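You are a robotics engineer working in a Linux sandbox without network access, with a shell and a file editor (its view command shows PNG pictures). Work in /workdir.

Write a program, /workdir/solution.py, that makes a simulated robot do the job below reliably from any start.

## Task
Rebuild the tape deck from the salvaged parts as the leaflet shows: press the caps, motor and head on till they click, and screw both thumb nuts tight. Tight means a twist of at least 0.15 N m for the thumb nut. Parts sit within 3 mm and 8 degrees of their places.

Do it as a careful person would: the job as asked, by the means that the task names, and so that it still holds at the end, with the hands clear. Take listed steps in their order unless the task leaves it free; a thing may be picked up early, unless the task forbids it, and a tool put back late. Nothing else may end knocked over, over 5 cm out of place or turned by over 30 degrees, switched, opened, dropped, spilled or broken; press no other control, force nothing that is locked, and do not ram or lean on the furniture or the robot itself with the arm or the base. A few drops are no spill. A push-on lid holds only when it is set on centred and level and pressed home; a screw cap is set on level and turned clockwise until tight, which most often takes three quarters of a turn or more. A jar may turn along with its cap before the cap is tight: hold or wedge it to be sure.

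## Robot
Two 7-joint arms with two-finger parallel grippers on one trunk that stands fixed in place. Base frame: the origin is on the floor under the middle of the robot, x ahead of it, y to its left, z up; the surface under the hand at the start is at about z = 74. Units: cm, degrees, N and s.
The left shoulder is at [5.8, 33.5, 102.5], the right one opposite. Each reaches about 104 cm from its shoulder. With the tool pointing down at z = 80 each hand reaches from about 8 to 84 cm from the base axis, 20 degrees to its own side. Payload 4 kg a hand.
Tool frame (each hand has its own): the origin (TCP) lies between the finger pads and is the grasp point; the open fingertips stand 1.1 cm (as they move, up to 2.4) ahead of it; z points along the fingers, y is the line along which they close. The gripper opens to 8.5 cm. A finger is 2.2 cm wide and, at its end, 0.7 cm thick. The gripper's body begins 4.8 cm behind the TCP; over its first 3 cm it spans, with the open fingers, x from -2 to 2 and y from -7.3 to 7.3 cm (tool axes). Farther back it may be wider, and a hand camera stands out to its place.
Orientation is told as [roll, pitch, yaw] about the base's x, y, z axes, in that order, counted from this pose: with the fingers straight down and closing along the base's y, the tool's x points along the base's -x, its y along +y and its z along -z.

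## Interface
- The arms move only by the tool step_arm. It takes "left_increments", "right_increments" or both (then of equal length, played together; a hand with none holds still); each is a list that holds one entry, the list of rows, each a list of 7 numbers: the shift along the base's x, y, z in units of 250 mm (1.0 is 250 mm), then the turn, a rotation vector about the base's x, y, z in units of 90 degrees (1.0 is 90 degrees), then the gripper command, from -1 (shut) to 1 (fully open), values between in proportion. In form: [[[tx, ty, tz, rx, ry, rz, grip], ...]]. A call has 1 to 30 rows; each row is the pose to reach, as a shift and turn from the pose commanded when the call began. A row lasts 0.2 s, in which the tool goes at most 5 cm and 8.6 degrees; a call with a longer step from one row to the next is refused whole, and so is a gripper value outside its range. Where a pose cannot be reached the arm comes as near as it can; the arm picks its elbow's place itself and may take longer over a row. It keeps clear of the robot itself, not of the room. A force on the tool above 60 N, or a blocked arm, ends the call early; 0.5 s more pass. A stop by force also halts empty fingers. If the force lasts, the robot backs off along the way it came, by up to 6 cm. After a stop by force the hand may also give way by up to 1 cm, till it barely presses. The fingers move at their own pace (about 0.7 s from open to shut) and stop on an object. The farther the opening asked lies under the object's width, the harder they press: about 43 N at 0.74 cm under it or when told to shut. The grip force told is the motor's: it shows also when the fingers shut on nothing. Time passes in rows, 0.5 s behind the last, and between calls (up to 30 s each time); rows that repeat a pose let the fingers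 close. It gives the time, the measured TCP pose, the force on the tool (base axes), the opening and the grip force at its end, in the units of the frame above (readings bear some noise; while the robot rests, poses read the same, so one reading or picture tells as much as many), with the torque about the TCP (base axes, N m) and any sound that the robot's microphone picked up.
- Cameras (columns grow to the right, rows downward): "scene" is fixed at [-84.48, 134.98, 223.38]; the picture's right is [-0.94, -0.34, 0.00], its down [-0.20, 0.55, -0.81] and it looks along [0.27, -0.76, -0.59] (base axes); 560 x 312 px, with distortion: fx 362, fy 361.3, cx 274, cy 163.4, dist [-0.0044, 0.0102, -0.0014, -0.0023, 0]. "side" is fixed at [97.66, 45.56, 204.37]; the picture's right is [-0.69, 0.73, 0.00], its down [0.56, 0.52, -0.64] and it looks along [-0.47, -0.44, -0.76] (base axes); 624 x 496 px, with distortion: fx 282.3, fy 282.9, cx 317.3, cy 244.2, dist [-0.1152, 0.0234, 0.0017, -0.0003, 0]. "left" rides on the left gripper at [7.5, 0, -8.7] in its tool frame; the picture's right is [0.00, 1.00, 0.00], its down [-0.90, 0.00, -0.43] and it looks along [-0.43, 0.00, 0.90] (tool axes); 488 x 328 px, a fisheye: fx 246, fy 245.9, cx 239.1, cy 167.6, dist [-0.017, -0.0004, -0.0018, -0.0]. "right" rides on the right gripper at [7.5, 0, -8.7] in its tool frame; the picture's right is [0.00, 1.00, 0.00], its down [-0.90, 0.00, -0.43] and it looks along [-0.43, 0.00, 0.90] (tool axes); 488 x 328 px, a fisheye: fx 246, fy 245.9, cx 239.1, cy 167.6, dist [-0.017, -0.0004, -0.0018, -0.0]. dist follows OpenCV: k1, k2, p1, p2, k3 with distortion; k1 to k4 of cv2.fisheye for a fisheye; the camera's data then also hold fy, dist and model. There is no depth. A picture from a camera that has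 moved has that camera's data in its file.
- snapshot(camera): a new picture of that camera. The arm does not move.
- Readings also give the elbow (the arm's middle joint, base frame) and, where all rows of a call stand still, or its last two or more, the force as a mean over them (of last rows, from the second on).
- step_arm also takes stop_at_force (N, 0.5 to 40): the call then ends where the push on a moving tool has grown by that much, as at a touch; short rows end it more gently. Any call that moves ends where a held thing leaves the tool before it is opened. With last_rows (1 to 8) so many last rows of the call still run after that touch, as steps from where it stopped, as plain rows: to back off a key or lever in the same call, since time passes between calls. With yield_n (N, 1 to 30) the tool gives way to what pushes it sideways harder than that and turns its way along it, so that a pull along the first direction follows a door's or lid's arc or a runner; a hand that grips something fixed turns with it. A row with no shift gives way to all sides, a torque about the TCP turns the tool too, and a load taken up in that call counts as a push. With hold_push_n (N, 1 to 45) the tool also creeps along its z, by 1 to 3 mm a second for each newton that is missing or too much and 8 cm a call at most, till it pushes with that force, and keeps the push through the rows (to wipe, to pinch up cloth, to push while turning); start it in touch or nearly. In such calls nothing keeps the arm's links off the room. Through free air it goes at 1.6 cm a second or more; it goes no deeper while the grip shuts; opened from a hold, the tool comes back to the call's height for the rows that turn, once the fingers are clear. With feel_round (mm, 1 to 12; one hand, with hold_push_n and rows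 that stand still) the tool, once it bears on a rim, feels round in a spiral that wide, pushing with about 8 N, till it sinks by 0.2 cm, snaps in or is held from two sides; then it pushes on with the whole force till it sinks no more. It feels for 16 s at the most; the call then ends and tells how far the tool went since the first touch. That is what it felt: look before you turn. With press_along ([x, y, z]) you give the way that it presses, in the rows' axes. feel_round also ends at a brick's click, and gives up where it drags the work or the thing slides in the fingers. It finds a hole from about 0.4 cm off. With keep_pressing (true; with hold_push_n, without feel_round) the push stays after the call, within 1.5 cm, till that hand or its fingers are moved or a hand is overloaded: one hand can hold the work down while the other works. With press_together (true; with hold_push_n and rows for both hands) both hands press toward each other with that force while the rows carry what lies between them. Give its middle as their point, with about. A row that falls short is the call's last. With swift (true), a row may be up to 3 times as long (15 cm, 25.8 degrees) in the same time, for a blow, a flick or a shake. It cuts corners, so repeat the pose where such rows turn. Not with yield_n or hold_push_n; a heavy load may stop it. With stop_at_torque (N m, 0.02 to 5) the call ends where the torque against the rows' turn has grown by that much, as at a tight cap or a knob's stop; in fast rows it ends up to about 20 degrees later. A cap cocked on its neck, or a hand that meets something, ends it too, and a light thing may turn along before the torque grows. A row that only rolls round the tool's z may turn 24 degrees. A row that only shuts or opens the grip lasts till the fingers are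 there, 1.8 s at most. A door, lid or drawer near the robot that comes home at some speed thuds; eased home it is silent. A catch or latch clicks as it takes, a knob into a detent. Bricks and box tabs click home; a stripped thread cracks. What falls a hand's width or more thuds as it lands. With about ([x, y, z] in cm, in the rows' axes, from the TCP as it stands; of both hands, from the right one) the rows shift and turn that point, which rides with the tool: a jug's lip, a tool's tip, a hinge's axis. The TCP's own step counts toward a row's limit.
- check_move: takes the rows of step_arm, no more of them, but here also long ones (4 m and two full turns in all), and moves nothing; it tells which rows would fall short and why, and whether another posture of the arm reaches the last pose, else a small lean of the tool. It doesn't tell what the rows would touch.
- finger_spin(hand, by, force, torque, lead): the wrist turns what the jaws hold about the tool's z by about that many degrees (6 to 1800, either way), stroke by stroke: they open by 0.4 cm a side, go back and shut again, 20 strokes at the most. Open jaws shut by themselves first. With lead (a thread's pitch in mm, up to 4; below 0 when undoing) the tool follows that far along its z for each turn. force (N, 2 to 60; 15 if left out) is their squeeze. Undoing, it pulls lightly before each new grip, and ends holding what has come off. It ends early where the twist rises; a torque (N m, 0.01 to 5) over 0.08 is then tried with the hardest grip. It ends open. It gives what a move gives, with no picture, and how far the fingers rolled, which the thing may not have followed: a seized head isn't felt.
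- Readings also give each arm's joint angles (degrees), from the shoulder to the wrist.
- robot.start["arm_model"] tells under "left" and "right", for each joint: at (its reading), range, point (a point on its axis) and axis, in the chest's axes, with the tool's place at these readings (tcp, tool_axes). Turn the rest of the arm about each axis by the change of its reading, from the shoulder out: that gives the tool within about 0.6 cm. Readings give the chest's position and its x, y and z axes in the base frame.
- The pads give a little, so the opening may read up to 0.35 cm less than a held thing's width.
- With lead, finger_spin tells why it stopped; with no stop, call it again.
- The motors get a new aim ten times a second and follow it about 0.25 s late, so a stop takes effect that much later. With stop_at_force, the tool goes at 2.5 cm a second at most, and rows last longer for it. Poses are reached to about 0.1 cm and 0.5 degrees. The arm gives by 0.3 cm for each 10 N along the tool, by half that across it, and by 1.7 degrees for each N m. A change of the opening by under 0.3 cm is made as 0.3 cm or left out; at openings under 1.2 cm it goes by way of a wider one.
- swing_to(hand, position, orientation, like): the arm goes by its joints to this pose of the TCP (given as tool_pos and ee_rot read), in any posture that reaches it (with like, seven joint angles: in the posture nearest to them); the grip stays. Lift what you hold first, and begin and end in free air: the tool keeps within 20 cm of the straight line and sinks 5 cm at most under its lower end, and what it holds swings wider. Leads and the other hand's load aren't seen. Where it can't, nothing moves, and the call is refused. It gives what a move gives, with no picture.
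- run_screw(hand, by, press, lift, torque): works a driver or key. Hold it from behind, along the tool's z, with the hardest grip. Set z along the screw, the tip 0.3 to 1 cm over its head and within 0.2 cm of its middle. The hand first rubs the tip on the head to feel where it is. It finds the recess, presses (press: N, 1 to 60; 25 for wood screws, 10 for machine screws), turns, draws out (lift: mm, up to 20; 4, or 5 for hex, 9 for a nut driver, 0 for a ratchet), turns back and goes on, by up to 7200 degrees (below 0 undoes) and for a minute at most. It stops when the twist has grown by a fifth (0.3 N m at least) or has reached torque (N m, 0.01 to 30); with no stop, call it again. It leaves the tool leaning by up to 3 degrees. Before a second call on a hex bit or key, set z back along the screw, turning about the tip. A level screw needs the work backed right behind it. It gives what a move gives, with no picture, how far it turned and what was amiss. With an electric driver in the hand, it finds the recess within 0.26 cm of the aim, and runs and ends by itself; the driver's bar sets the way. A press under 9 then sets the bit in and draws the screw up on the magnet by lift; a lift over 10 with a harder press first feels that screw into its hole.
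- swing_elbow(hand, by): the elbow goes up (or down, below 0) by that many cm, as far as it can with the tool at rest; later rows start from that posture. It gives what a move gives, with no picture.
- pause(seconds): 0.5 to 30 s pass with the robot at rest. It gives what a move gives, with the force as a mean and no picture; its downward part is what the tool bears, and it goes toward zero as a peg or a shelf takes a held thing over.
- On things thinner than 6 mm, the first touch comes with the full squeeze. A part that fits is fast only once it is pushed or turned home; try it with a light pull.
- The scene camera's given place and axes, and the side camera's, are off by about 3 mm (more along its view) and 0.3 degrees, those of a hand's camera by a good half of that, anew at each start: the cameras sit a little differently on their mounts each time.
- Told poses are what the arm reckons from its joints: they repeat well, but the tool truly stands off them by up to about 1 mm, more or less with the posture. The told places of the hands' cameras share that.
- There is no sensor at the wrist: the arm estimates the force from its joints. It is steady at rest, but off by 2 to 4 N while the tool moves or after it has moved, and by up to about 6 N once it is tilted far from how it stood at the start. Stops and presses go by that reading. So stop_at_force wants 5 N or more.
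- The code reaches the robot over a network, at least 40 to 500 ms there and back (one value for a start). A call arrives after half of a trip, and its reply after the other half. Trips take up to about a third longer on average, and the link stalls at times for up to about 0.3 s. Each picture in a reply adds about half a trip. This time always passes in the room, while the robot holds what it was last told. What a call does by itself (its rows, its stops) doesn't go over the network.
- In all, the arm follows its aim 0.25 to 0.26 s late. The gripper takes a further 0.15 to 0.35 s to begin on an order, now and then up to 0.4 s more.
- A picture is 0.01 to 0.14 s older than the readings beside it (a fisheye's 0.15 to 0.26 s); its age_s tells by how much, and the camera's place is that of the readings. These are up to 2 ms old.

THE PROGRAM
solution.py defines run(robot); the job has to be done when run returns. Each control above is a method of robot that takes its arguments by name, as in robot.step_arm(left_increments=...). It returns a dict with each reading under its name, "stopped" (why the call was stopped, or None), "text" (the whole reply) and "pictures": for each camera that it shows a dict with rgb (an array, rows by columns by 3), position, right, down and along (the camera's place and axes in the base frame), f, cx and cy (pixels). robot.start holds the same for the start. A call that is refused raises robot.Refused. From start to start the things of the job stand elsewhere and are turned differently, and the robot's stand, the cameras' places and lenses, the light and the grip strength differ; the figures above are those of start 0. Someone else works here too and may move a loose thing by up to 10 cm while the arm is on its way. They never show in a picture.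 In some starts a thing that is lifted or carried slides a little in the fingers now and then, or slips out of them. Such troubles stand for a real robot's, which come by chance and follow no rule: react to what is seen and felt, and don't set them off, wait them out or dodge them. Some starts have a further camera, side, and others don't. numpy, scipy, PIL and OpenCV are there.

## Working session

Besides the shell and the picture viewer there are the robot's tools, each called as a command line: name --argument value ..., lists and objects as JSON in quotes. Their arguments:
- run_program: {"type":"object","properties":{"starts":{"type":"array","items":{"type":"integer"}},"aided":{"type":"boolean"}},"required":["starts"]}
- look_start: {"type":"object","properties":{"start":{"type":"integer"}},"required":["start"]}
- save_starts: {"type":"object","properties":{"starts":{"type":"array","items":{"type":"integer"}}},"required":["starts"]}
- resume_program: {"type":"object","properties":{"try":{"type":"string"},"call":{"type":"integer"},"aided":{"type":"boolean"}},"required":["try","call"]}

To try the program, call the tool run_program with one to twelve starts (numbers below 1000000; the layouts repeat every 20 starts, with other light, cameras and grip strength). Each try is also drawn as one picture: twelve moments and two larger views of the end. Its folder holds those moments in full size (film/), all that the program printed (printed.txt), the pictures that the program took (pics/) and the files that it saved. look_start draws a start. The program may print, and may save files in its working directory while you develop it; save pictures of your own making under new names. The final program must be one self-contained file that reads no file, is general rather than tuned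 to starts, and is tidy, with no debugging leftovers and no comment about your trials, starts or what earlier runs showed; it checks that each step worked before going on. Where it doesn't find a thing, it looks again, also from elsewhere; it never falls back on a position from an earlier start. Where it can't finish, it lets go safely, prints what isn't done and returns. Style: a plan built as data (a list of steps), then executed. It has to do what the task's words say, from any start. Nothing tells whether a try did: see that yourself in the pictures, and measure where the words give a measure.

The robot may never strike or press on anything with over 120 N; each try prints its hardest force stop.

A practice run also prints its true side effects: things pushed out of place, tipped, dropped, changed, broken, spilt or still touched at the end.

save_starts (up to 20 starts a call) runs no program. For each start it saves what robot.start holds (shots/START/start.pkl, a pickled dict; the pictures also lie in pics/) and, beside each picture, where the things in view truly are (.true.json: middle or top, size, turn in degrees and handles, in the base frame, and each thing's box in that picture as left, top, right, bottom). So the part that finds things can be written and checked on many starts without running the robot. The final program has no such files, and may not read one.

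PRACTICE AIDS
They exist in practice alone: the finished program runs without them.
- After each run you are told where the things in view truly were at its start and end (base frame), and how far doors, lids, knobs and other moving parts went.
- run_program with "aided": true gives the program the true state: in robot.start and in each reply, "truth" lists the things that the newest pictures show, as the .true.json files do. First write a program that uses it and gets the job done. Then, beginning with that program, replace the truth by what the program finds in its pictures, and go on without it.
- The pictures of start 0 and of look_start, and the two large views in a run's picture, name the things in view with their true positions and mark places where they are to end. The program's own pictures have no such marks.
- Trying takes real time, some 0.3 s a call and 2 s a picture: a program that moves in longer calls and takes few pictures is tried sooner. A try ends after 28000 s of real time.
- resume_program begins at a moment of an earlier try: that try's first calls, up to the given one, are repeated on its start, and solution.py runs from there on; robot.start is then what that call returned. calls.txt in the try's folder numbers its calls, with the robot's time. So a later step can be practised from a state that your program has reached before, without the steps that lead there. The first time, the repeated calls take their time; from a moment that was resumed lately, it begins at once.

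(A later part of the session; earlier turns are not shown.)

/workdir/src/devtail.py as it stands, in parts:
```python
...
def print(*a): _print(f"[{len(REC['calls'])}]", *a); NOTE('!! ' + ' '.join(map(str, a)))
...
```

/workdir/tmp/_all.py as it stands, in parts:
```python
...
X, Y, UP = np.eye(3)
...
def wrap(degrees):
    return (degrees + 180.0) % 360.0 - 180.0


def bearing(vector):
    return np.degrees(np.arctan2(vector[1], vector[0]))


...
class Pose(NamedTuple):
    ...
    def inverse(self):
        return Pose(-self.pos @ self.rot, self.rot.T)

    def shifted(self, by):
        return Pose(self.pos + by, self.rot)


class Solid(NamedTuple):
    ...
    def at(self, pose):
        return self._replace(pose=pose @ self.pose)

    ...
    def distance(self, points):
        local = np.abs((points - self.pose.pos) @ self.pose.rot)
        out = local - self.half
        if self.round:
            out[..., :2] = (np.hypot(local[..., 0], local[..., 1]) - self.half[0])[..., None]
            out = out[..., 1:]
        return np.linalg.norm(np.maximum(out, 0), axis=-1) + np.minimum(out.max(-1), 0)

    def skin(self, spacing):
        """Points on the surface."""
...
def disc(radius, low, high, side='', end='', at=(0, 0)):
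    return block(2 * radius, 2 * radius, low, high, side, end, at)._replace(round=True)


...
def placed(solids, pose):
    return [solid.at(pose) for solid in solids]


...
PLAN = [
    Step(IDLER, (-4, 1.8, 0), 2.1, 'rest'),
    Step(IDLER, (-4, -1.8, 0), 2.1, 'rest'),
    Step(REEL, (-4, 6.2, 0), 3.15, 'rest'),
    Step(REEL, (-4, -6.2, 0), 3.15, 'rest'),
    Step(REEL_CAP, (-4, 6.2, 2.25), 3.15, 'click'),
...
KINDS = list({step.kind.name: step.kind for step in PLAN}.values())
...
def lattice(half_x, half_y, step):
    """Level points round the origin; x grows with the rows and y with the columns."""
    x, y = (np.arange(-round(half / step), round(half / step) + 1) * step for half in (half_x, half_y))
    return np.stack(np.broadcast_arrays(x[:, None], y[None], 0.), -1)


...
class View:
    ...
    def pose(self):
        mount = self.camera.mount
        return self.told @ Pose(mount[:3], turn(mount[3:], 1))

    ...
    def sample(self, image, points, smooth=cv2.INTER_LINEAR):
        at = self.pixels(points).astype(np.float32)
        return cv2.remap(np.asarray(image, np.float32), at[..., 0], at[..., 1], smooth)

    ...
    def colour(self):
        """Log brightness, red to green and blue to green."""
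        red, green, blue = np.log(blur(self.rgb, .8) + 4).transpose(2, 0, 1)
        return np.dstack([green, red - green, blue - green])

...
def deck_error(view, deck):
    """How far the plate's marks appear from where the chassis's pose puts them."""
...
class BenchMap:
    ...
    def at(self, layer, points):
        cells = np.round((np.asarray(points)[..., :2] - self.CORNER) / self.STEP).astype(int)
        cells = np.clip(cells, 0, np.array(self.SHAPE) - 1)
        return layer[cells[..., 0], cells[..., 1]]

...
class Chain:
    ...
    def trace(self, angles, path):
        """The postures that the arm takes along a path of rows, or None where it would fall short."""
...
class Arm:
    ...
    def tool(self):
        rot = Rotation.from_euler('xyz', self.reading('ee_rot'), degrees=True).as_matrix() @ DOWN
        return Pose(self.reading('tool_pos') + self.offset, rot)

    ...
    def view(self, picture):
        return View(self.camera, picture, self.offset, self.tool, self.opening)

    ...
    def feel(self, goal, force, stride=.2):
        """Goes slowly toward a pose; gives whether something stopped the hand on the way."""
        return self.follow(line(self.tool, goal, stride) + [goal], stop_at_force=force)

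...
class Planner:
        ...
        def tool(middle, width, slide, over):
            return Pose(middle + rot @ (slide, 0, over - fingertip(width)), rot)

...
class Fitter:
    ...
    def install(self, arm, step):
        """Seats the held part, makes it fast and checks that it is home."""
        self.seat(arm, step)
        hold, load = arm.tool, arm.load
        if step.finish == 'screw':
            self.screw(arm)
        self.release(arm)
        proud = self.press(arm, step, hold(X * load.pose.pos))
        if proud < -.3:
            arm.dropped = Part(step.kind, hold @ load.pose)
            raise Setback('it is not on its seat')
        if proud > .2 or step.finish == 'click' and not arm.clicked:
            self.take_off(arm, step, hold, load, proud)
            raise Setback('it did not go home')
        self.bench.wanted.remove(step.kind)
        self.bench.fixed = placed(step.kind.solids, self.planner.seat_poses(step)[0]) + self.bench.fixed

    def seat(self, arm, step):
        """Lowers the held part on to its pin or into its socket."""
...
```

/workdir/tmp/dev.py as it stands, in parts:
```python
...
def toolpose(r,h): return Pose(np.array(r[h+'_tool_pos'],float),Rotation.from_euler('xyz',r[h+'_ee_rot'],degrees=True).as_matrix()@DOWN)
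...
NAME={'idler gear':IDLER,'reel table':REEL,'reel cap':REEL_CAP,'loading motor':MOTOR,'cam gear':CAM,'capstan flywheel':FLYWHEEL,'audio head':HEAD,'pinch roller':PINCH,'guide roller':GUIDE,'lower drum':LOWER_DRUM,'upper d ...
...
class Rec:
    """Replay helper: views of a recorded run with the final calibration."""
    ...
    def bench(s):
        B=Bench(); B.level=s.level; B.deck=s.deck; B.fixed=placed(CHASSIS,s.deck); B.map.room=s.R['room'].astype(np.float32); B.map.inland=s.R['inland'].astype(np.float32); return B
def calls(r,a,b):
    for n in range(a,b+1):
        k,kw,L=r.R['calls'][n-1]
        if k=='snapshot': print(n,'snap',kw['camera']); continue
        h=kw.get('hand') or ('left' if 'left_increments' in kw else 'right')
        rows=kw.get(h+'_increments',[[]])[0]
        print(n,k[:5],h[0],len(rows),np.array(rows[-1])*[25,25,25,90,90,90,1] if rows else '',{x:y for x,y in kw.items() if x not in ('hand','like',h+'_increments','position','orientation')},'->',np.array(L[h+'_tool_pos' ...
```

```bash
cd /workdir/tmp; cat > stats.py <<'EOF'
from dev import *
import sys,re,collections
def jaw_middle(view):
    step,slack=.03,20
    grid=lattice(1.5,view.opening/2+1.8,step)
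    edges=np.abs(cv2.Sobel(view.sample(view.colour[...,0],view.tool(np.dstack([np.full(grid.shape[:2],1.1),grid[...,1],grid[...,0]-1.5]))),cv2.CV_32F,1,0))
    sc=cv2.matchTemplate(edges,edges[:,::-1][:,slack:-slack].copy(),cv2.TM_CCOEFF_NORMED)[0]
    return (np.argmax(sc)-slack)*step/2, sc.max()
rows=collections.defaultdict(list)
for run in sys.argv[1:]:
    r=Rec(run); C=r.R['calls']; T=open(r.dir+'/trace.txt').read().split('\n'); step=0
    hands={N['n']:N for N in r.R['notes'] if N['tag']=='hand'}
    for l in T:
        m=re.match(r'(\d+) +seated',l)
        if m:
            n=int(m[1]); nv=max(k for k in r.views if k<=n); v=r.views[nv]; h=v.h
            feel=[k for k in range(nv+1,n+1) if 'stop_at_force' in C[k-1][1]][0]
            aim=toolpose(C[feel-2][2],h); end=toolpose(C[n-1][2],h); off=r.arms[h].offset
            st=PLAN[step]; de=deck_error(v,r.deck); jy,sc=jaw_middle(v)
            N=hands.get(nv); g=hands.get(max([k for k in hands if k<nv]))
            seen=N['seen'][0] if N else np.zeros(3); held=N['held'][0] if N else np.zeros(3)
            # where the pin seems to be in the deck frame, given in-hand estimates
            e=end.shifted(off)
            pin=r.deck.inverse()(e([ (2*held[0]+seen[0])/3,jy,0])-de)[:2]-st.seat[:2]
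            rows[step].append((run[-2:],h[0],round(wrap(bearing(e.rot[:,1])-90)),pin,e.inverse()(aim.pos+off)[:2],jy,sc,held[1],seen[1],n-feel>0,float(re.search(r'd=\[(.*?)\]',l)[1].split()[2])))
        m=re.match(r'(\d+) +pressed proud=(\S+)',l)
        if m:
            rows[step][-1]+=(float(m[2]),)
            if not any('did not go home' in x or 'not on its seat' in x for x in T[T.index(l):T.index(l)+3]): step+=1
for s,R in sorted(rows.items()):
    P=np.array([x[3] for x in R])
    print(f"{PLAN[s].kind.name:13s}{str(PLAN[s].seat):20s} pin off {P.mean(0)} sd {P.std(0)} rounds {sum(x[9] for x in R)}/{len(R)} dz {np.median([x[10] for x in R]):.2f} proud {[x[11] for x in R if len(x)>11]}")
for run in sorted({x[0] for R in rows.values() for x in R}):
    for h in 'lr':
        A=np.array([x[5:9] for s,R in sorted(rows.items()) for x in R if x[0]==run and x[1]==h and s!=16])
        if len(A): print(run,h,'jaw',A[:,0],'min sc %.2f'%A[:,1].min(),'gripped %.2f %.2f'%(A[:,2].mean(),A[:,2].std()),'carried %.2f %.2f'%(A[:,3].mean(),A[:,3].std()))
EOF
python3 stats.py 017_start0 017_start3 017_start6 017_start11 017_start15 017_start16
```

```text
idler gear   (-4, 1.8, 0)         pin off [-0.02 -0.03] sd [0.03 0.03] rounds 0/6 dz -0.01 proud [-0.0, 0.01, -0.0, 0.01, -0.01, -0.01]
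idler gear   (-4, -1.8, 0)        pin off [-0.02 -0.03] sd [0.02 0.02] rounds 0/6 dz 0.01 proud [0.01, -0.0, -0.0, -0.01, -0.0, -0.02]
reel table   (-4, 6.2, 0)         pin off [-0.01 -0.02] sd [0.02 0.02] rounds 0/6 dz 0.01 proud [0.03, -0.01, -0.01, -0.01, -0.01, -0.01]
reel table   (-4, -6.2, 0)        pin off [-0.05 -0.04] sd [0.02 0.04] rounds 0/6 dz 0.01 proud [-0.01, -0.01, -0.0, -0.01, -0.0, -0.0]
reel cap     (-4, 6.2, 2.25)      pin off [-0.02 -0.03] sd [0.04 0.02] rounds 0/6 dz 0.13 proud [0.0, -0.04, -0.01, -0.03, 0.0, -0.06]
reel cap     (-4, -6.2, 2.25)     pin off [-0.03 -0.05] sd [0.05 0.03] rounds 0/6 dz 0.15 proud [-0.01, 0.01, 0.0, -0.02, -0.01, -0.02]
motor        (0, 10.6, 0)         pin off [-0.02 -0.1 ] sd [0.08 0.06] rounds 5/6 dz 0.15 proud [0.02, 0.01, -0.0, 0.01, 0.02, 0.02]
cam gear     (5.4, 9.5, 0)        pin off [-0.02 -0.03] sd [0.02 0.01] rounds 0/6 dz 0.02 proud [0.01, 0.01, -0.03, -0.01, 0.01, -0.01]
flywheel     (5.5, -10, 0)        pin off [ 0.06 -0.  ] sd [0.02 0.03] rounds 0/6 dz 0.02 proud [-0.0, 0.01, 0.02, 0.03, -0.01, -0.0]
audio head   (6.2, -4.9, 0)       pin off [-0.02  0.09] sd [0.09 0.06] rounds 3/7 dz 0.40 proud [0.0, -0.01, 0.29, -0.01, 0.04, -0.05, -0.05]
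pinch roller (0.45, -9.85, 0)     pin off [-0.03  0.02] sd [0.04 0.03] rounds 0/6 dz -0.01 proud [-0.01, -0.0, 0.01, -0.01, 0.01, -0.02]
guide roller (1.8, 5.8, 0)        pin off [ 0.01 -0.01] sd [0.04 0.01] rounds 0/6 dz 0.04 proud [-0.02, 0.01, 0.01, -0.0, 0.01, -0.02]
guide roller (1.8, -4.8, 0)       pin off [0.   0.02] sd [0.02 0.02] rounds 0/6 dz 0.00 proud [-0.0, 0.02, 0.01, 0.01, -0.01, -0.03]
lower drum   (4.4, 0.5, 0)        pin off [ 0.01 -0.02] sd [0.04 0.07] rounds 6/6 dz 0.01 proud [-0.01, -0.02, 0.01, -0.01, 0.02, 0.0]
upper drum   (4.4, 0.5, 1.8)      pin off [0. 0.] sd [0.04 0.03] rounds 0/6 dz 0.02 proud [0.0, 0.0, 0.0, 0.0, 0.01, 0.0]
drum cap     (4.4, 0.5, 3.45)     pin off [-0.02 -0.02] sd [0.04 0.03] rounds 0/6 dz 0.14 proud [0.01, -0.02, -0.04, 0.04, -0.03, -0.02]
cross brace  (-4, 0, 3.9)         pin off [ 0.   -0.04] sd [0.09 0.02] rounds 0/6 dz 0.12 proud [0.1, 0.12, 0.1, 0.11, 0.13, 0.11]
thumb nut    (-4, 11.9, 4.7)      pin off [-0.01 -0.14] sd [0.06 0.04] rounds 5/6 dz 0.68 proud [0.21, 0.2, 0.2, 0.2, 0.2, 0.19]
thumb nut    (-4, -11.9, 4.7)     pin off [-0.13  0.11] sd [0.06 0.08] rounds 3/4 dz 0.67 proud [0.21, 0.19, 0.2, 0.18]
11 l jaw [ 0.01 -0.01 -0.01  0.    0.04  0.03 -0.03 -0.06] min sc 0.59 gripped -0.03 0.04 carried -0.02 0.06
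11 r jaw [-0.14  0.1   0.09  0.04  0.03 -0.1  -0.07 -0.03  0.01  0.12] min sc 0.46 gripped 0.01 0.08 carried 0.04 0.13
15 l jaw [ 0.04  0.15 -0.06 -0.07  0.14 -0.04 -0.07] min sc 0.65 gripped 0.02 0.10 carried 0.02 0.11
15 r jaw [ 0.01 -0.06  0.06  0.    0.04  0.03  0.06  0.09  0.09  0.07] min sc 0.37 gripped 0.06 0.05 carried 0.04 0.05
16 l jaw [-0.01  0.    0.04  0.01  0.06  0.01 -0.01 -0.01  0.1 ] min sc 0.70 gripped 0.00 0.04 carried 0.04 0.11
16 r jaw [ 0.07 -0.06 -0.04  0.   -0.01 -0.01  0.03 -0.01  0.06] min sc 0.60 gripped -0.00 0.06 carried -0.00 0.04
t0 l jaw [ 0.01  0.   -0.07 -0.09 -0.06 -0.06  0.09  0.1  -0.06  0.06  0.12  0.14  0.12] min sc 0.72 gripped 0.05 0.11 carried 0.03 0.09
t0 r jaw [-0.07 -0.09 -0.03  0.12] min sc 0.43 gripped -0.04 0.10 carried -0.05 0.11
t3 l jaw [ 0.03  0.   -0.03 -0.06 -0.09  0.14 -0.04 -0.07  0.04  0.03] min sc 0.61 gripped -0.02 0.06 carried -0.02 0.08
t3 r jaw [ 0.07  0.04  0.07 -0.09 -0.14 -0.07 -0.07 -0.01] min sc 0.44 gripped -0.01 0.07 carried 0.00 0.08
t6 l jaw [ 0.18  0.22  0.2   0.21  0.21  0.16 -0.04 -0.04  0.22] min sc 0.60 gripped 0.13 0.14 carried 0.17 0.13
t6 r jaw [ 0.1   0.    0.01 -0.12 -0.12 -0.12 -0.07 -0.06  0.09 -0.1 ] min sc 0.51 gripped -0.06 0.08 carried -0.05 0.09
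```

```bash
cd /workdir/runs; grep -h "leant\|REFUSED\|blocked\|other arm" 017_*/trace.txt | cut -c1-200 | sort | uniq | head -20; grep -c . 017_start0/trace.txt; for s in 0 6 11; do awk '/plan lower drum/{f=1} /plan upper/{f=0} f' 017_start$s/trace.txt | tail -6| cut -c1-250; done; cd ../tmp; cat > t1.py <<'EOF'
from dev import *
r=Rec('017_start0'); B=r.bench()
for st in PLAN[:9]: B.fixed=placed(st.kind.solids,B.deck@Pose(np.array(st.seat,float)))+B.fixed
for n in (344,345,346,347):
    t=toolpose(r.R['calls'][n-1][2],'right'); w=disc(4.8,-37,-11.5).at(t)
    d=[(round(w.distance(s.skin(.2)).min(),2),s.pose.pos) for s in B.fixed]
    print(n,t.pos,min(d,key=lambda x:x[0]))
calls(r,343,348)
for run,a,b in (('017_start6',421,424),('017_start6',449,452),('017_start6',479,494),('017_start6',526,529),('017_start16',374,377),('017_start16',405,408)):
    print(run); r=Rec(run); calls(r,a,b)
EOF
python3 t1.py | cut -c1-230 | sed 's/ q \[[^]]*\]//'
```

```text
345    # step_arm None ['the right wrist leant on something, up to 13 N']
346    # step_arm None ['the right wrist leant on something, up to 14 N']
347    # step_arm None ['the right wrist leant on something, up to 14 N']
212
470 plan lower drum at [48.42  0.6  74.89] lean 0: left final pick (0, 0) held [0.   0.   2.27] open 6.9 put (60, 0) [66.52  5.63 78.86] cruise 85.4 0.6s
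478 plan lower drum at [48.46  0.6  74.89] lean 0: left final pick (0, 0) held [0.   0.   2.27] open 6.9 put (60, 0) [66.52  5.63 78.86] cruise 85.4 0.4s
482    in hand [0.03 0.13 0.  ] from [0.03 0.01 2.27] w 5.37
486    in hand [-0.09 -0.08  0.  ] from [0.05 0.14 2.27] w 5.37
492    seated d=[ 0.   -0.12 -0.02] F=[-9.1 -0.2 16.3] 
499    pressed proud=-0.01 
658 plan lower drum at [ 67.12 -21.87  74.89] lean 0: right final pick (150, 0) held [0.   0.   2.27] open 6.9 put (120, 0) [66.32  0.61 78.85] cruise 85.4 0.2s
663 plan lower drum at [ 67.2  -21.82  74.89] lean 0: right final pick (150, 0) held [0.   0.   2.27] open 6.9 put (120, 0) [66.32  0.61 78.85] cruise 85.4 0.1s
667    in hand [ 0.09 -0.19  0.  ] from [-0.08  0.07  2.3 ] w 5.2
671    in hand [-0.06  0.05  0.  ] from [-0.04 -0.13  2.3 ] w 5.2
677    seated d=[-0.   -0.06  0.03] F=[-4.6 -4.  20.2] 
685    pressed proud=0.01 
458 plan lower drum at [ 56.59 -16.98  74.94] lean 0: right final pick (-180, 0) held [0.   0.   2.27] open 6.9 put (120, 0) [61.57  5.63 78.91] cruise 85.5 0.2s
463 plan lower drum at [ 56.58 -16.97  74.94] lean 0: right final pick (-180, 0) held [0.   0.   2.27] open 6.9 put (120, 0) [61.57  5.63 78.91] cruise 85.5 0.2s
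467    in hand [ 0.   -0.02  0.  ] from [0.06 0.   2.29] w 5.28
471    in hand [-0.08 -0.07  0.  ] from [ 0.06 -0.02  2.29] w 5.28
475    seated d=[-0.11 -0.06 -0.  ] F=[-7.9 -5.3 20.5] 
482    pressed proud=-0.01 
344 [ 66.15 -25.54  77.43] (np.float64(-0.63), array([58.12, -6.77, 79.54]))
345 [ 66.16 -25.5   76.95] (np.float64(-1.27), array([58.12, -6.77, 79.54]))
346 [ 66.26 -25.48  76.94] (np.float64(-1.24), array([58.12, -6.77, 79.54]))
347 [ 64.5  -22.35  78.23] (np.float64(-1.3), array([58.12, -6.77, 79.54]))
343 step_ r 17 [  8.41  -1.85   0.04 -80.2  -41.06  -0.29  -1.  ] {} -> [ 66.26 -25.46  79.05] [  0.   64.9 117.2] F [ 1.9  0.7 -0.2] w 1.6  
344 step_ r 5 [-0.08 -0.03 -1.55 -0.09 -0.05 -0.27 -1.  ] {'stop_at_force': 8} -> [ 66.15 -25.54  77.43] [  0.   64.8 116.7] F [ 2.  -0.3  1.1] w 1.6  
345 step_ r 7 [ 0.03  0.05 -0.83 -0.18 -0.09  0.23 -1.  ] {'stop_at_force': 8} -> [ 66.16 -25.5   76.95] [ -0.5  65.4 116.2] F [-0.1  0.3  1.2] w 1.6  
346 step_ r 2 [ 0.    0.    0.    0.    0.    0.   -0.41] {} -> [ 66.26 -25.48  76.94] [ -1.1  65.4 116.1] F [1.1 0.4 1.3] w 2.52  
347 step_ r 4 [-1.67  3.23  1.66  0.    0.    0.   -0.41] {} -> [ 64.5  -22.35  78.23] [ -0.6  64.7 116.7] F [ 1.3 -2.9  1.6] w 2.52  
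348 step_ r 4 [ 0.    0.    7.99  0.    0.    0.   -0.41] {} -> [ 64.47 -22.2   86.33] [ -0.2  65.3 116.7] F [ 1.8  0.9 -0.1] w 2.52  
017_start6
421 step_ r 2 [-0.06 -0.02  0.07 -0.1  -0.1   0.15 -1.  ] {} -> [68.35 -4.58 81.13] [ -0.1   0.  -90.1] F [ 1.4 -1.5 -1. ] w 1.59  
422 step_ r 15 [-0.05 -0.03 -2.66 -0.   -0.1   0.15 -1.  ] {'stop_at_force': 12} -> [68.15 -4.6  80.52] [  0.2  -0.2 -89.6] F [ 0.7 -0.7 -0.7] w 1.59 and): the force on the tool changed 
423 step_ r 3 [ 0.  0.  0.  0.  0.  0. -1.] {'hold_push_n': 10, 'feel_round': 4} -> [68.03 -4.64 80.43] [  2.6   0.6 -89.9] F [ 0.8 -1.7 -0.2] w 1.59 and): it sank and bears again, or i 
424 step_ r 11 [ 0.    0.   -1.96  0.    0.    0.   -1.  ] {'stop_at_force': 12} -> [68.02 -4.64 80.43] [  2.7   0.6 -89.9] F [ 0.8 -1.8 -0.1] w 1.59 and): the force on the tool changed 
017_start6
449 step_ r 2 [ 0.09 -0.06  0.1   0.2  -0.3   0.15 -1.  ] {} -> [68.2  -4.89 81.09] [ -0.3   0.  179.9] F [ 0.5  1.1 -0.7] w 1.59  
450 step_ r 15 [-0.03 -0.01 -2.66 -0.3   0.    0.15 -1.  ] {'stop_at_force': 12} -> [68.21 -4.89 80.6 ] [ -0.2  -0.1 179.9] F [-1.5 -0.8  2.1] w 1.59 and): the force on the tool changed 
451 step_ r 3 [ 0.  0.  0.  0.  0.  0. -1.] {'hold_push_n': 10, 'feel_round': 4} -> [68.1  -4.7  80.42] [  0.7  -0.4 180. ] F [ 1.  -1.4 -1.3] w 1.59 and): it sank and bears again, or i 
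452 step_ r 11 [ 0.    0.   -1.99  0.    0.    0.   -1.  ] {'stop_at_force': 12} -> [68.1  -4.7  80.42] [  0.7  -0.4 180. ] F [ 0.9 -1.5 -0.9] w 1.59 and): the force on the tool changed 
017_start6
479 step_ r 2 [-0.01 -0.06  0.05 -0.3   0.1  -0.25 -1.  ] {} -> [68.12 -4.7  81.09] [-0.1 -0.1 90. ] F [ 0.2 -1.7  1. ] w 1.59  
480 step_ r 14 [ 0.01 -0.   -2.59 -0.1   0.1   0.05 -1.  ] {'stop_at_force': 12} -> [68.16 -4.59 80.51] [-0.2 -0.2 90. ] F [3.3 2.1 0.3] w 1.59 and): the force on the tool changed 
481 step_ r 3 [ 0.  0.  0.  0.  0.  0. -1.] {'hold_push_n': 10, 'feel_round': 4} -> [68.37 -4.55 80.37] [ 2.9  0.5 90.4] F [-7.   6.1  8.9] w 1.59  
482 step_ r 11 [ 0.    0.   -1.87  0.    0.    0.   -1.  ] {'stop_at_force': 12} -> [68.36 -4.55 80.35] [ 3.   0.3 90.4] F [1.9 1.3 0.6] w 1.59 and): the force on the tool changed 
483 step_ r 2 [ 0.    0.    0.    0.    0.    0.   -0.41] {} -> [68.42 -4.58 80.34] [ 3.   0.4 90.4] F [0.6 1.2 0.3] w 2.48  
484 step_ r 3 [ 0.    0.    2.18  0.42 -3.   -0.01 -0.41] {} -> [68.4  -4.63 82.47] [ 0.  -0.2 90.4] F [-0.8 -0.3  1. ] w 2.48  
485 step_ r 2 [ 0.  0.  0.  0.  0.  0. -1.] {} -> [68.41 -4.63 82.49] [ 0.  -0.2 90.4] F [-0.7 -0.3  1.1] w 0.0  
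486 step_ r 2 [-0.05  0.1   0.03 -0.2  -0.   -0.02 -1.  ] {} -> [68.37 -4.46 82.49] [ 0.  -0.2 90.4] F [-1.4 -0.4  1.9] w 0.0  
487 step_ r 18 [-0.01 -0.07 -1.97 -0.2  -0.   -0.02 -1.  ] {'stop_at_force': 7} -> [68.33 -4.47 81.91] [ 0.1  0.2 90.4] F [-2.5 -1.1  2.5] w 0.0 hand): the force on the tool change 
488 step_ r 8 [ 0.  0.  0.  0.  0.  0. -1.] {'hold_push_n': 20} -> [68.57 -4.43 81.89] [-0.6  0.1 90.3] F [-4.6 -2.8 20.7] w 0.0  
489 step_ r 8 [ 0.  0.  0.  0.  0.  0. -1.] {'hold_push_n': 32} -> [68.69 -4.37 81.84] [-0.7  0.4 90.1] F [-8.7 -4.8 32.8] w 0.0  
490 step_ r 8 [ 0.  0.  0.  0.  0.  0. -1.] {'hold_push_n': 45} -> [68.72 -4.37 81.81] [-0.9  0.3 90.2] F [-13.1  -6.6  45.6] w 0.0  
491 step_ r 2 [-0.36 -0.16  1.71  0.3   0.9   0.18 -1.  ] {} -> [68.22 -4.47 81.46] [-0.1 -0.1 90.6] F [-3.5 -1.5 19.9] w 0.0  snap
492 step_ r 2 [ 0.14 -0.06  2.06 -0.1   0.1  -0.22 -1.  ] {} -> [68.13 -4.69 81.89] [ 0.8  0.1 90.1] F [ 0.5 -0.3  1.7] w 0.0  
493 step_ r 2 [ 0.23  0.16  1.63  0.1  -0.8   0.28 -1.  ] {} -> [68.35 -4.52 83.6 ] [ 0.1 -0.1 90.6] F [-0.7  0.6  0.3] w 0.0  
494 step_ r 2 [ 0.    0.    0.    0.    0.    0.   -0.41] {} -> [68.35 -4.53 83.61] [ 0.1 -0.1 90.6] F [-0.6  0.6  0.2] w 2.48  
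017_start6
526 step_ r 2 [ 0.01 -0.05  0.11  0.2   0.1  -0.05 -1.  ] {} -> [68.23 -4.72 81.21] [ 0.1  0.  89.8] F [-1.1 -1.4  1.9] w 1.59  
527 step_ r 15 [ 0.07  0.03 -2.71 -0.   -0.1   0.25 -1.  ] {'stop_at_force': 12} -> [68.17 -4.74 80.52] [ 0.3  0.1 89.8] F [-1.3 -1.9  0.5] w 1.59 and): the force on the tool changed 
528 step_ r 3 [ 0.  0.  0.  0.  0.  0. -1.] {'hold_push_n': 10, 'feel_round': 4} -> [68.02 -4.82 80.48] [-2.4 -1.6 90.1] F [-0.9 -1.7  1.7] w 1.59 and): it sank and bears again, or i 
529 step_ r 11 [ 0.    0.   -1.98  0.    0.    0.   -1.  ] {'stop_at_force': 12} -> [68.02 -4.82 80.49] [-2.4 -1.6 90.1] F [-0.6 -1.7  1.8] w 1.59 and): the force on the tool changed 
017_start16
374 step_ l 2 [ 0.09  0.05  0.02  0.    0.4   0.15 -1.  ] {} -> [58.43 -4.91 81.16] [ -0.1   0.  -89.6] F [0.8 1.4 0.7] w 1.6  
375 step_ l 15 [-0.07  0.03 -2.6   0.   -0.1  -0.35 -1.  ] {'stop_at_force': 12} -> [58.42 -4.92 80.75] [ -0.1   0.  -89.6] F [0.3 2.4 1.2] w 1.6 nd): the force on the tool changed  
376 step_ l 3 [ 0.  0.  0.  0.  0.  0. -1.] {'hold_push_n': 10, 'feel_round': 4} -> [58.09 -4.91 80.62] [  1.9  -0.2 -89.2] F [14.5 -0.3  3.5] w 1.6  
377 step_ l 12 [ 0.    0.   -2.06  0.    0.    0.   -1.  ] {'stop_at_force': 12} -> [58.1  -4.91 80.66] [  1.9  -0.3 -89.3] F [0.5 1.8 0.9] w 1.6 nd): the force on the tool changed  
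017_start16
405 step_ l 2 [-0.03  0.08 -0.01  0.2  -0.    0.15 -1.  ] {} -> [58.18 -4.84 81.11] [  -0.3    0.  -179.6] F [1.2 2.6 0.8] w 1.6  
406 step_ l 15 [-0.03 -0.01 -2.6  -0.3  -0.   -0.35 -1.  ] {'stop_at_force': 12} -> [58.05 -4.79 80.68] [  -0.3    0.  -179.6] F [0.7 2.1 1.8] w 1.6 nd): the force on the tool changed  
407 step_ l 3 [ 0.  0.  0.  0.  0.  0. -1.] {'hold_push_n': 10, 'feel_round': 4} -> [57.89 -4.69 80.56] [   1.4    2.6 -179.4] F [1.5 1.3 2. ] w 1.6 nd): it sank and bears again, or is 
408 step_ l 12 [ 0.    0.   -2.05  0.    0.    0.   -1.  ] {'stop_at_force': 12} -> [57.89 -4.69 80.59] [   1.4    2.6 -179.4] F [1.4 1.2 2.2] w 1.6 nd): the force on the tool changed  
```

```bash
cd /workdir/tmp; cat > t1.py <<'EOF'
from dev import *
for run,a,b in (('017_start11',491,497),('017_start15',147,152),('017_start16',639,642),('017_start16',648,651),('017_start15',891,896),('017_start15',759,764)):
    print(run); r=Rec(run); calls(r,a,b)
EOF
python3 t1.py | cut -c1-230 | sed 's/ q \[[^]]*\]//'; cd ../runs; grep -A6 "upper drum: stopped" 017_start11/trace.txt | cut -c1-200;  grep -A6 "reel table: it slipped" 017_start15/trace.txt | cut -c1-200; grep -B2 -A5 "did not close" 017_*/trace.txt | cut -c1-150
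```

```text
017_start11
491 step_ r 13 [ 0.01  0.06 -5.99 -0.1   0.17 -0.1   0.62] {'stop_at_force': 9} -> [ 40.03 -38.25  76.26] [ -0.2  -0.1 120. ] F [ 1.9 -0.1  2.7] w 6.93  
492 step_ r 2 [ 0.  0.  0.  0.  0.  0. -1.] {} -> [ 40.05 -38.27  76.3 ] [  0.1  -0.1 120. ] F [-1.2  0.4  1.3] w 5.25  
493 snap right
494 step_ r 5 [-0.03 -0.03 10.63 -0.04 -0.14 -0.   -1.  ] {} -> [ 39.96 -38.28  86.95] [  0.1  -0.1 120. ] F [0.6 0.2 1.6] w 5.25  
495 step_ r 18 [21.61 43.84 -0.02 -0.04 -0.14  0.01 -1.  ] {} -> [ 44.79 -28.52  86.85] [  0.2   0.  120. ] F [-1.1  1.4  0.8] w 3.57 and): the held thing left the tool; thud
496 step_ r 4 [ 0.  0.  0.  0.  0.  0. -1.] {} -> [ 44.78 -28.52  86.85] [  0.2   0.  120. ] F [-1.8  0.9  0.9] w 0.0  
497 step_ r 2 [0. 0. 0. 0. 0. 0. 1.] {} -> [ 44.78 -28.52  86.85] [  0.2   0.  120. ] F [-1.8  0.9  0.8] w 8.52  
017_start15
147 step_ l 2 [ 0.14 -0.01  0.05 -0.21  0.07  0.1  -0.13] {} -> [43.59 19.44 83.44] [  0.3   0.  135.3] F [0.  2.3 0.2] w 3.69  
148 step_ l 13 [-0.02  0.02 -5.99  0.21 -0.21 -0.3  -0.13] {'stop_at_force': 9} -> [43.59 19.51 77.45] [  0.3  -0.1 134.8] F [-0.1 -0.2  0.3] w 3.69  
149 step_ l 2 [ 0.  0.  0.  0.  0.  0. -1.] {} -> [43.6  19.5  77.48] [  0.3  -0.1 134.8] F [-0.4 -0.3  0.9] w 2.04  
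150 snap left
151 step_ l 5 [-0.03 -0.04 11.32  0.14 -0.28  0.2  -1.  ] {} -> [43.53 19.38 88.71] [ -0.2   0.1 134.9] F [1.6 0.1 0.1] w 0.0 nd): the held thing left the tool;  
152 step_ l 2 [0. 0. 0. 0. 0. 0. 1.] {} -> [43.54 19.38 88.72] [ -0.1   0.  134.9] F [1.8 0.4 1.1] w 8.49  
017_start16
639 step_ r 2 [ 0.  0.  0.  0.  0.  0. -1.] {} -> [ 60.95 -20.57  76.69] [ 0.1 -0.1 60. ] F [1.1 0.  0.6] w 2.48  
640 snap right
641 step_ r 5 [ 0.05  0.03 10.65 -0.14 -0.04 -0.   -1.  ] {} -> [ 61.   -20.54  87.37] [ 0.1 -0.2 60. ] F [ 0.8 -1.   0.3] w 0.0 and): the held thing left the tool; thud
642 step_ r 2 [ 0.    0.    0.    0.    0.    0.   -0.06] {} -> [ 60.99 -20.54  87.35] [ 0.1 -0.1 60. ] F [ 0.8 -1.   0.3] w 4.0  
017_start16
648 step_ r 2 [ 0.  0.  0.  0.  0.  0. -1.] {} -> [ 47.25 -36.53  76.83] [-0.2 -0.3 60. ] F [ 0.5 -1.   1.9] w 2.48  
649 snap right
650 step_ r 5 [-0.02  0.04 10.51 -0.16  0.32  0.   -1.  ] {} -> [ 47.17 -36.46  87.19] [-0.1  0.3 60. ] F [ 2.6 -0.1  0. ] w 0.0 and): the held thing left the tool; 
651 step_ r 2 [0. 0. 0. 0. 0. 0. 1.] {} -> [ 47.19 -36.43  87.18] [-0.1  0.3 60. ] F [2.6 0.  0.3] w 8.52  
017_start15
891 step_ r 2 [-0.06  0.08  0.06  0.    0.    0.1  -0.06] {} -> [ 51.8  -29.78  82.77] [  0.    0.  150.4] F [ 1.1  0.  -1.8] w 3.99  
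892 step_ r 14 [ 0.07 -0.06 -6.05  0.    0.   -0.4  -0.06] {'stop_at_force': 9} -> [ 51.89 -29.88  76.7 ] [  0.    0.  149.9] F [1.5 0.4 0.2] w 3.99  
893 step_ r 2 [ 0.  0.  0.  0.  0.  0. -1.] {} -> [ 51.9  -29.88  76.73] [  0.    0.  149.9] F [1.4 0.4 0.6] w 2.49  
894 snap right
895 step_ r 5 [-0.03  0.04 10.59  0.    0.    0.1  -1.  ] {} -> [ 51.94 -29.81  86.14] [ -0.1   0.1 149.9] F [ 0.3 -0.1 -0.8] w 0.0 and): the held thing left the tool; 
896 step_ r 2 [ 0.    0.    0.44  0.    0.    0.   -1.  ] {} -> [ 51.89 -29.8   86.6 ] [  0.    0.  149.9] F [ 0.6  1.1 -0.1] w 0.0  
017_start15
759 step_ r 3 [ 0.  0.  0.  0.  0.  0. -1.] {'hold_push_n': 10, 'feel_round': 4} -> [47.92  6.88 85.51] [   0.1   -0.1 -179. ] F [ 3.3 -0.4  8.5] w 2.49  
760 step_ r 17 [ 0.    0.   -3.03  0.    0.    0.   -1.  ] {'stop_at_force': 8} -> [47.9   6.87 85.51] [  0.   -0.1 179.9] F [ 0.9 -0.6  0.9] w 2.49 and): the force on the tool changed 
761 step_ r 4 [ 0.  0.  0.  0.  0.  0. -1.] {} -> [47.92  6.87 85.51] [ -0.1  -0.1 179.9] F [ 1.1 -0.7  0.8] w 2.49  
762 step_ r 3 [ 0.    0.    1.81  0.    0.    0.   -1.  ] {} -> [47.9   6.85 87.33] [ -0.1  -0.1 179.9] F [ 0.4  0.2 -0.2] w 2.49  
763 step_ r 13 [  8.44 -34.    -0.01  -0.1   -0.1    0.1   -1.  ] {} -> [ 56.37 -27.16  87.25] [ -0.2  -0.1 179.9] F [ 1.2 -0.7 -0.4] w 0.0 hand): the held thing left the tool thud
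764 step_ r 2 [0. 0. 0. 0. 0. 0. 1.] {} -> [ 56.38 -27.16  87.27] [ -0.1  -0.1 179.9] F [ 1.2 -0.7 -0.4] w 8.52  
495 !! upper drum: stopped in row 4 (right hand): the held thing left the tool; the commanded pose is now the measured one
496 !! right hand: it slipped out of the fingers
500    look_at [ 44.84 -28.43  74.04] 17 [ 43.21 -25.57  90.93]
500 plan upper drum at [ 36.07 -30.97  74.83] lean 180: right stage pick (135, -25) held [-0.34 -0.    1.29] open 6.9 put (95, 68) [ 59.5  -30.5   77.53] cruise 80.2 2.3s
504 plan upper drum at [ 36.21 -31.04  74.83] lean 180: right stage pick (135, -25) held [-0.34 -0.    1.29] open 6.9 put (95, 68) [ 59.5  -30.5   77.53] cruise 80.2 2.0s
513 plan upper drum at [ 59.7  -32.35  76.74] lean 90: right stage pick (95, -25) held [-0.73  0.    1.36] open 6.9 put (95, 65) [ 59.58 -31.45  76.09] cruise 79.7 1.1s
519 plan upper drum at [ 60.03 -32.4   76.74] lean 90: right stage pick (94, -25) held [-0.73 -0.    1.36] open 6.9 put (114, 65) [ 69.29 -31.53  76.09] cruise 79.7 1.1s
151 !! reel table: it slipped out of the fingers
151 plan reel table at [33.12 18.41 75.1 ] lean 0: right final pick (0, 0) held [0.   0.   3.45] open 3.7 put (-30, 0) [48.    1.2  80.04] cruise 85.3 0.2s
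158 plan reel table at [33.25 18.4  75.1 ] lean 0: right final pick (0, 0) held [0.   0.   3.45] open 3.7 put (-30, 0) [48.    1.2  80.04] cruise 85.3 0.2s
162    in hand [-0.01 -0.04 -0.  ] from [-0.02  0.08  3.45] w 2.19
166    in hand [ 0.04 -0.02  0.  ] from [-0.03  0.04  3.45] w 2.19
170    seated d=[-0.01 -0.    0.02] F=[-0.1  0.5  2.3] 
176    pressed proud=-0.01 
017_start0/trace.txt-426 plan guide roller at [ 44.18 -26.1   75.19] lean 0: right final pick (-30, 0) held [0.   0.   2.67] open 3.0 put (-30, 0) [63
017_start0/trace.txt-434 plan guide roller at [ 44.15 -26.14  75.19] lean 0: right final pick (-30, 0) held [0.   0.   2.67] open 3.0 put (-30, 0) [63
017_start0/trace.txt:438 !! guide roller: the fingers did not close on it
017_start0/trace.txt-439 plan guide roller at [ 44.15 -26.14  75.19] lean 0: right final pick (-75, 0) held [0.   0.   2.67] open 3.0 put (-75, 0) [63
017_start0/trace.txt-444 !! guide roller: it is not where it was
017_start0/trace.txt-450    look_at [ 44.15 -26.14  73.99] 17 [ 44.1  -29.44  90.93]
017_start0/trace.txt-450 plan guide roller at [ 43.45 -31.9   75.19] lean 0: right final pick (-75, 0) held [-0.7  -0.    2.67] open 3.0 put (-75, 0) 
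017_start0/trace.txt-454 plan guide roller at [ 43.4  -32.    75.19] lean 0: right final pick (-60, 0) held [-0.35 -0.    2.67] open 3.0 put (-60, 0) 
--
017_start16/trace.txt-76 plan idler gear at [65.95 12.47 75.03] lean 0: left final pick (90, 0) held [0.   0.   3.17] open 3.1 put (90, 0) [48.    1.8
017_start16/trace.txt-81 plan idler gear at [67.02 12.46 75.03] lean 0: left final pick (90, 0) held [0.   0.   3.17] open 3.1 put (90, 0) [48.    1.8
017_start16/trace.txt:84 !! idler gear: the fingers did not close on it
017_start16/trace.txt-85 plan idler gear at [67.02 12.46 75.03] lean 0: left final pick (45, 0) held [0.   0.   3.17] open 3.1 put (45, 0) [48.    1.8
017_start16/trace.txt-90 !! idler gear: it is not where it was
017_start16/trace.txt-91 plan idler gear at [43.   39.38 75.03] lean 0: left final pick (45, 0) held [0.   0.   3.17] open 3.1 put (45, 0) [48.    1.8
017_start16/trace.txt-95 plan idler gear at [42.99 39.49 75.03] lean 0: left final pick (45, 0) held [0.   0.   3.17] open 3.1 put (45, 0) [48.    1.8
017_start16/trace.txt-99    in hand [0.02 0.01 0.  ] from [-0.02  0.03  3.22] w 1.6
--
017_start3/trace.txt-212 plan reel cap at [60.6   5.42 74.64] lean 0: left final pick (150, 0) held [0.   0.   2.67] open 3.1 put (150, 0) [43.08 -1.1
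017_start3/trace.txt-217 plan reel cap at [60.56  5.55 74.64] lean 0: left final pick (150, 0) held [0.   0.   2.67] open 3.1 put (150, 0) [43.08 -1.1
017_start3/trace.txt:220 !! reel cap: the fingers did not close on it
017_start3/trace.txt-221 plan reel cap at [60.56  5.55 74.64] lean 0: left final pick (-165, 0) held [0.   0.   2.67] open 3.1 put (-165, 0) [43.08 -1
017_start3/trace.txt-226 !! reel cap: it is not where it was
017_start3/trace.txt-227 plan reel cap at [62.7  13.49 74.64] lean 0: left final pick (30, 0) held [0.   0.   2.67] open 3.1 put (30, 0) [43.08 -1.18 
017_start3/trace.txt-231 plan reel cap at [62.6  13.51 74.64] lean 0: left final pick (30, 0) held [0.   0.   2.67] open 3.1 put (30, 0) [43.08 -1.18 
017_start3/trace.txt-235    in hand [-0.03  0.09  0.  ] from [ 0.03 -0.03  2.56] w 1.57
```

```bash
cd /workdir/tmp; cat > slide.py <<'EOF'
from dev import *
import sys
for run in sys.argv[1:]:
    r=Rec(run); out=[]
    for N in r.R['notes']:
        v=r.views[N['n']]; kind=[k for k in KINDS if k.name==N['kind']][0]
        c=v.tool(Pose(*N['held'])(UP*kind.length/2))
        T=[t for t in (v.truth or []) if NAME.get(t['name']) is kind and np.linalg.norm(np.array(t['centre'])-c)<2]
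        if T:
            d=(np.array(T[0]['centre'])+r.arms[N['arm']].offset-c)@v.tool.rot
            out.append((N['n'],kind.name,d,T[0]['tilt'],np.array(N['seen'][0])-N['held'][0]))
    D=np.array([o[2] for o in out]); print(run,len(out),D.mean(0),D.std(0))
    for a,b in zip(out,out[1:]):
        if a[1]==b[1] and b[0]-a[0]<8 and (np.abs(a[2]-b[2]).max()>.22 or b[3]>2): print('   ',a,b)
EOF
python3 slide.py 017_start0 017_start3 017_start6 017_start11 017_start15 017_start16
```

```text
017_start0 47 [ 0.03  0.   -0.05] [0.11 0.09 0.05]
    (159, 'reel table', array([ 0.15, -0.1 , -0.02]), 0, array([ 0.02, -0.12, -0.  ])) (163, 'reel table', array([ 0.04,  0.13, -0.03]), 0, array([-0.03,  0.  ,  0.  ]))
    (277, 'cam gear', array([-0.1 ,  0.06, -0.07]), 0, array([-0.01,  0.18,  0.  ])) (281, 'cam gear', array([-0.13, -0.19,  0.01]), 0, array([ 0.02, -0.02,  0.  ]))
    (531, 'upper drum', array([ 0.02,  0.09, -0.02]), 0, array([ 0.02,  0.24, -0.  ])) (535, 'upper drum', array([-0.04, -0.18,  0.04]), 0, array([-0.05, -0.05,  0.  ]))
    (556, 'drum cap', array([ 0.  , -0.01, -0.03]), 0, array([-0.02,  0.23,  0.  ])) (560, 'drum cap', array([ 0.04, -0.28,  0.  ]), 0, array([-0.  , -0.03,  0.  ]))
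017_start3 35 [-0.    0.01 -0.02] [0.09 0.06 0.04]
017_start6 41 [ 0.12 -0.02 -0.03] [0.11 0.1  0.06]
    (101, 'idler gear', array([0.17, 0.06, 0.04]), 0, array([0.02, 0.22, 0.  ])) (105, 'idler gear', array([ 0.13, -0.26,  0.07]), 0, array([ 0.02, -0.  ,  0.  ]))
    (209, 'reel cap', array([ 0.11,  0.07, -0.02]), 0, array([0. , 0.3, 0. ])) (213, 'reel cap', array([ 0.01, -0.2 ,  0.08]), 0, array([ 0.  ,  0.08, -0.  ]))
017_start11 34 [0.03 0.04 0.03] [0.11 0.06 0.05]
017_start15 39 [ 0.   -0.01  0.21] [0.1  0.07 0.52]
017_start16 37 [0.03 0.01 0.03] [0.11 0.06 0.07]
    (530, 'lower drum', array([0.11, 0.01, 0.02]), 0, array([ 0.02, -0.07,  0.  ])) (534, 'lower drum', array([0.1 , 0.06, 0.38]), 0, array([0.03, 0.05, 0.  ]))
```

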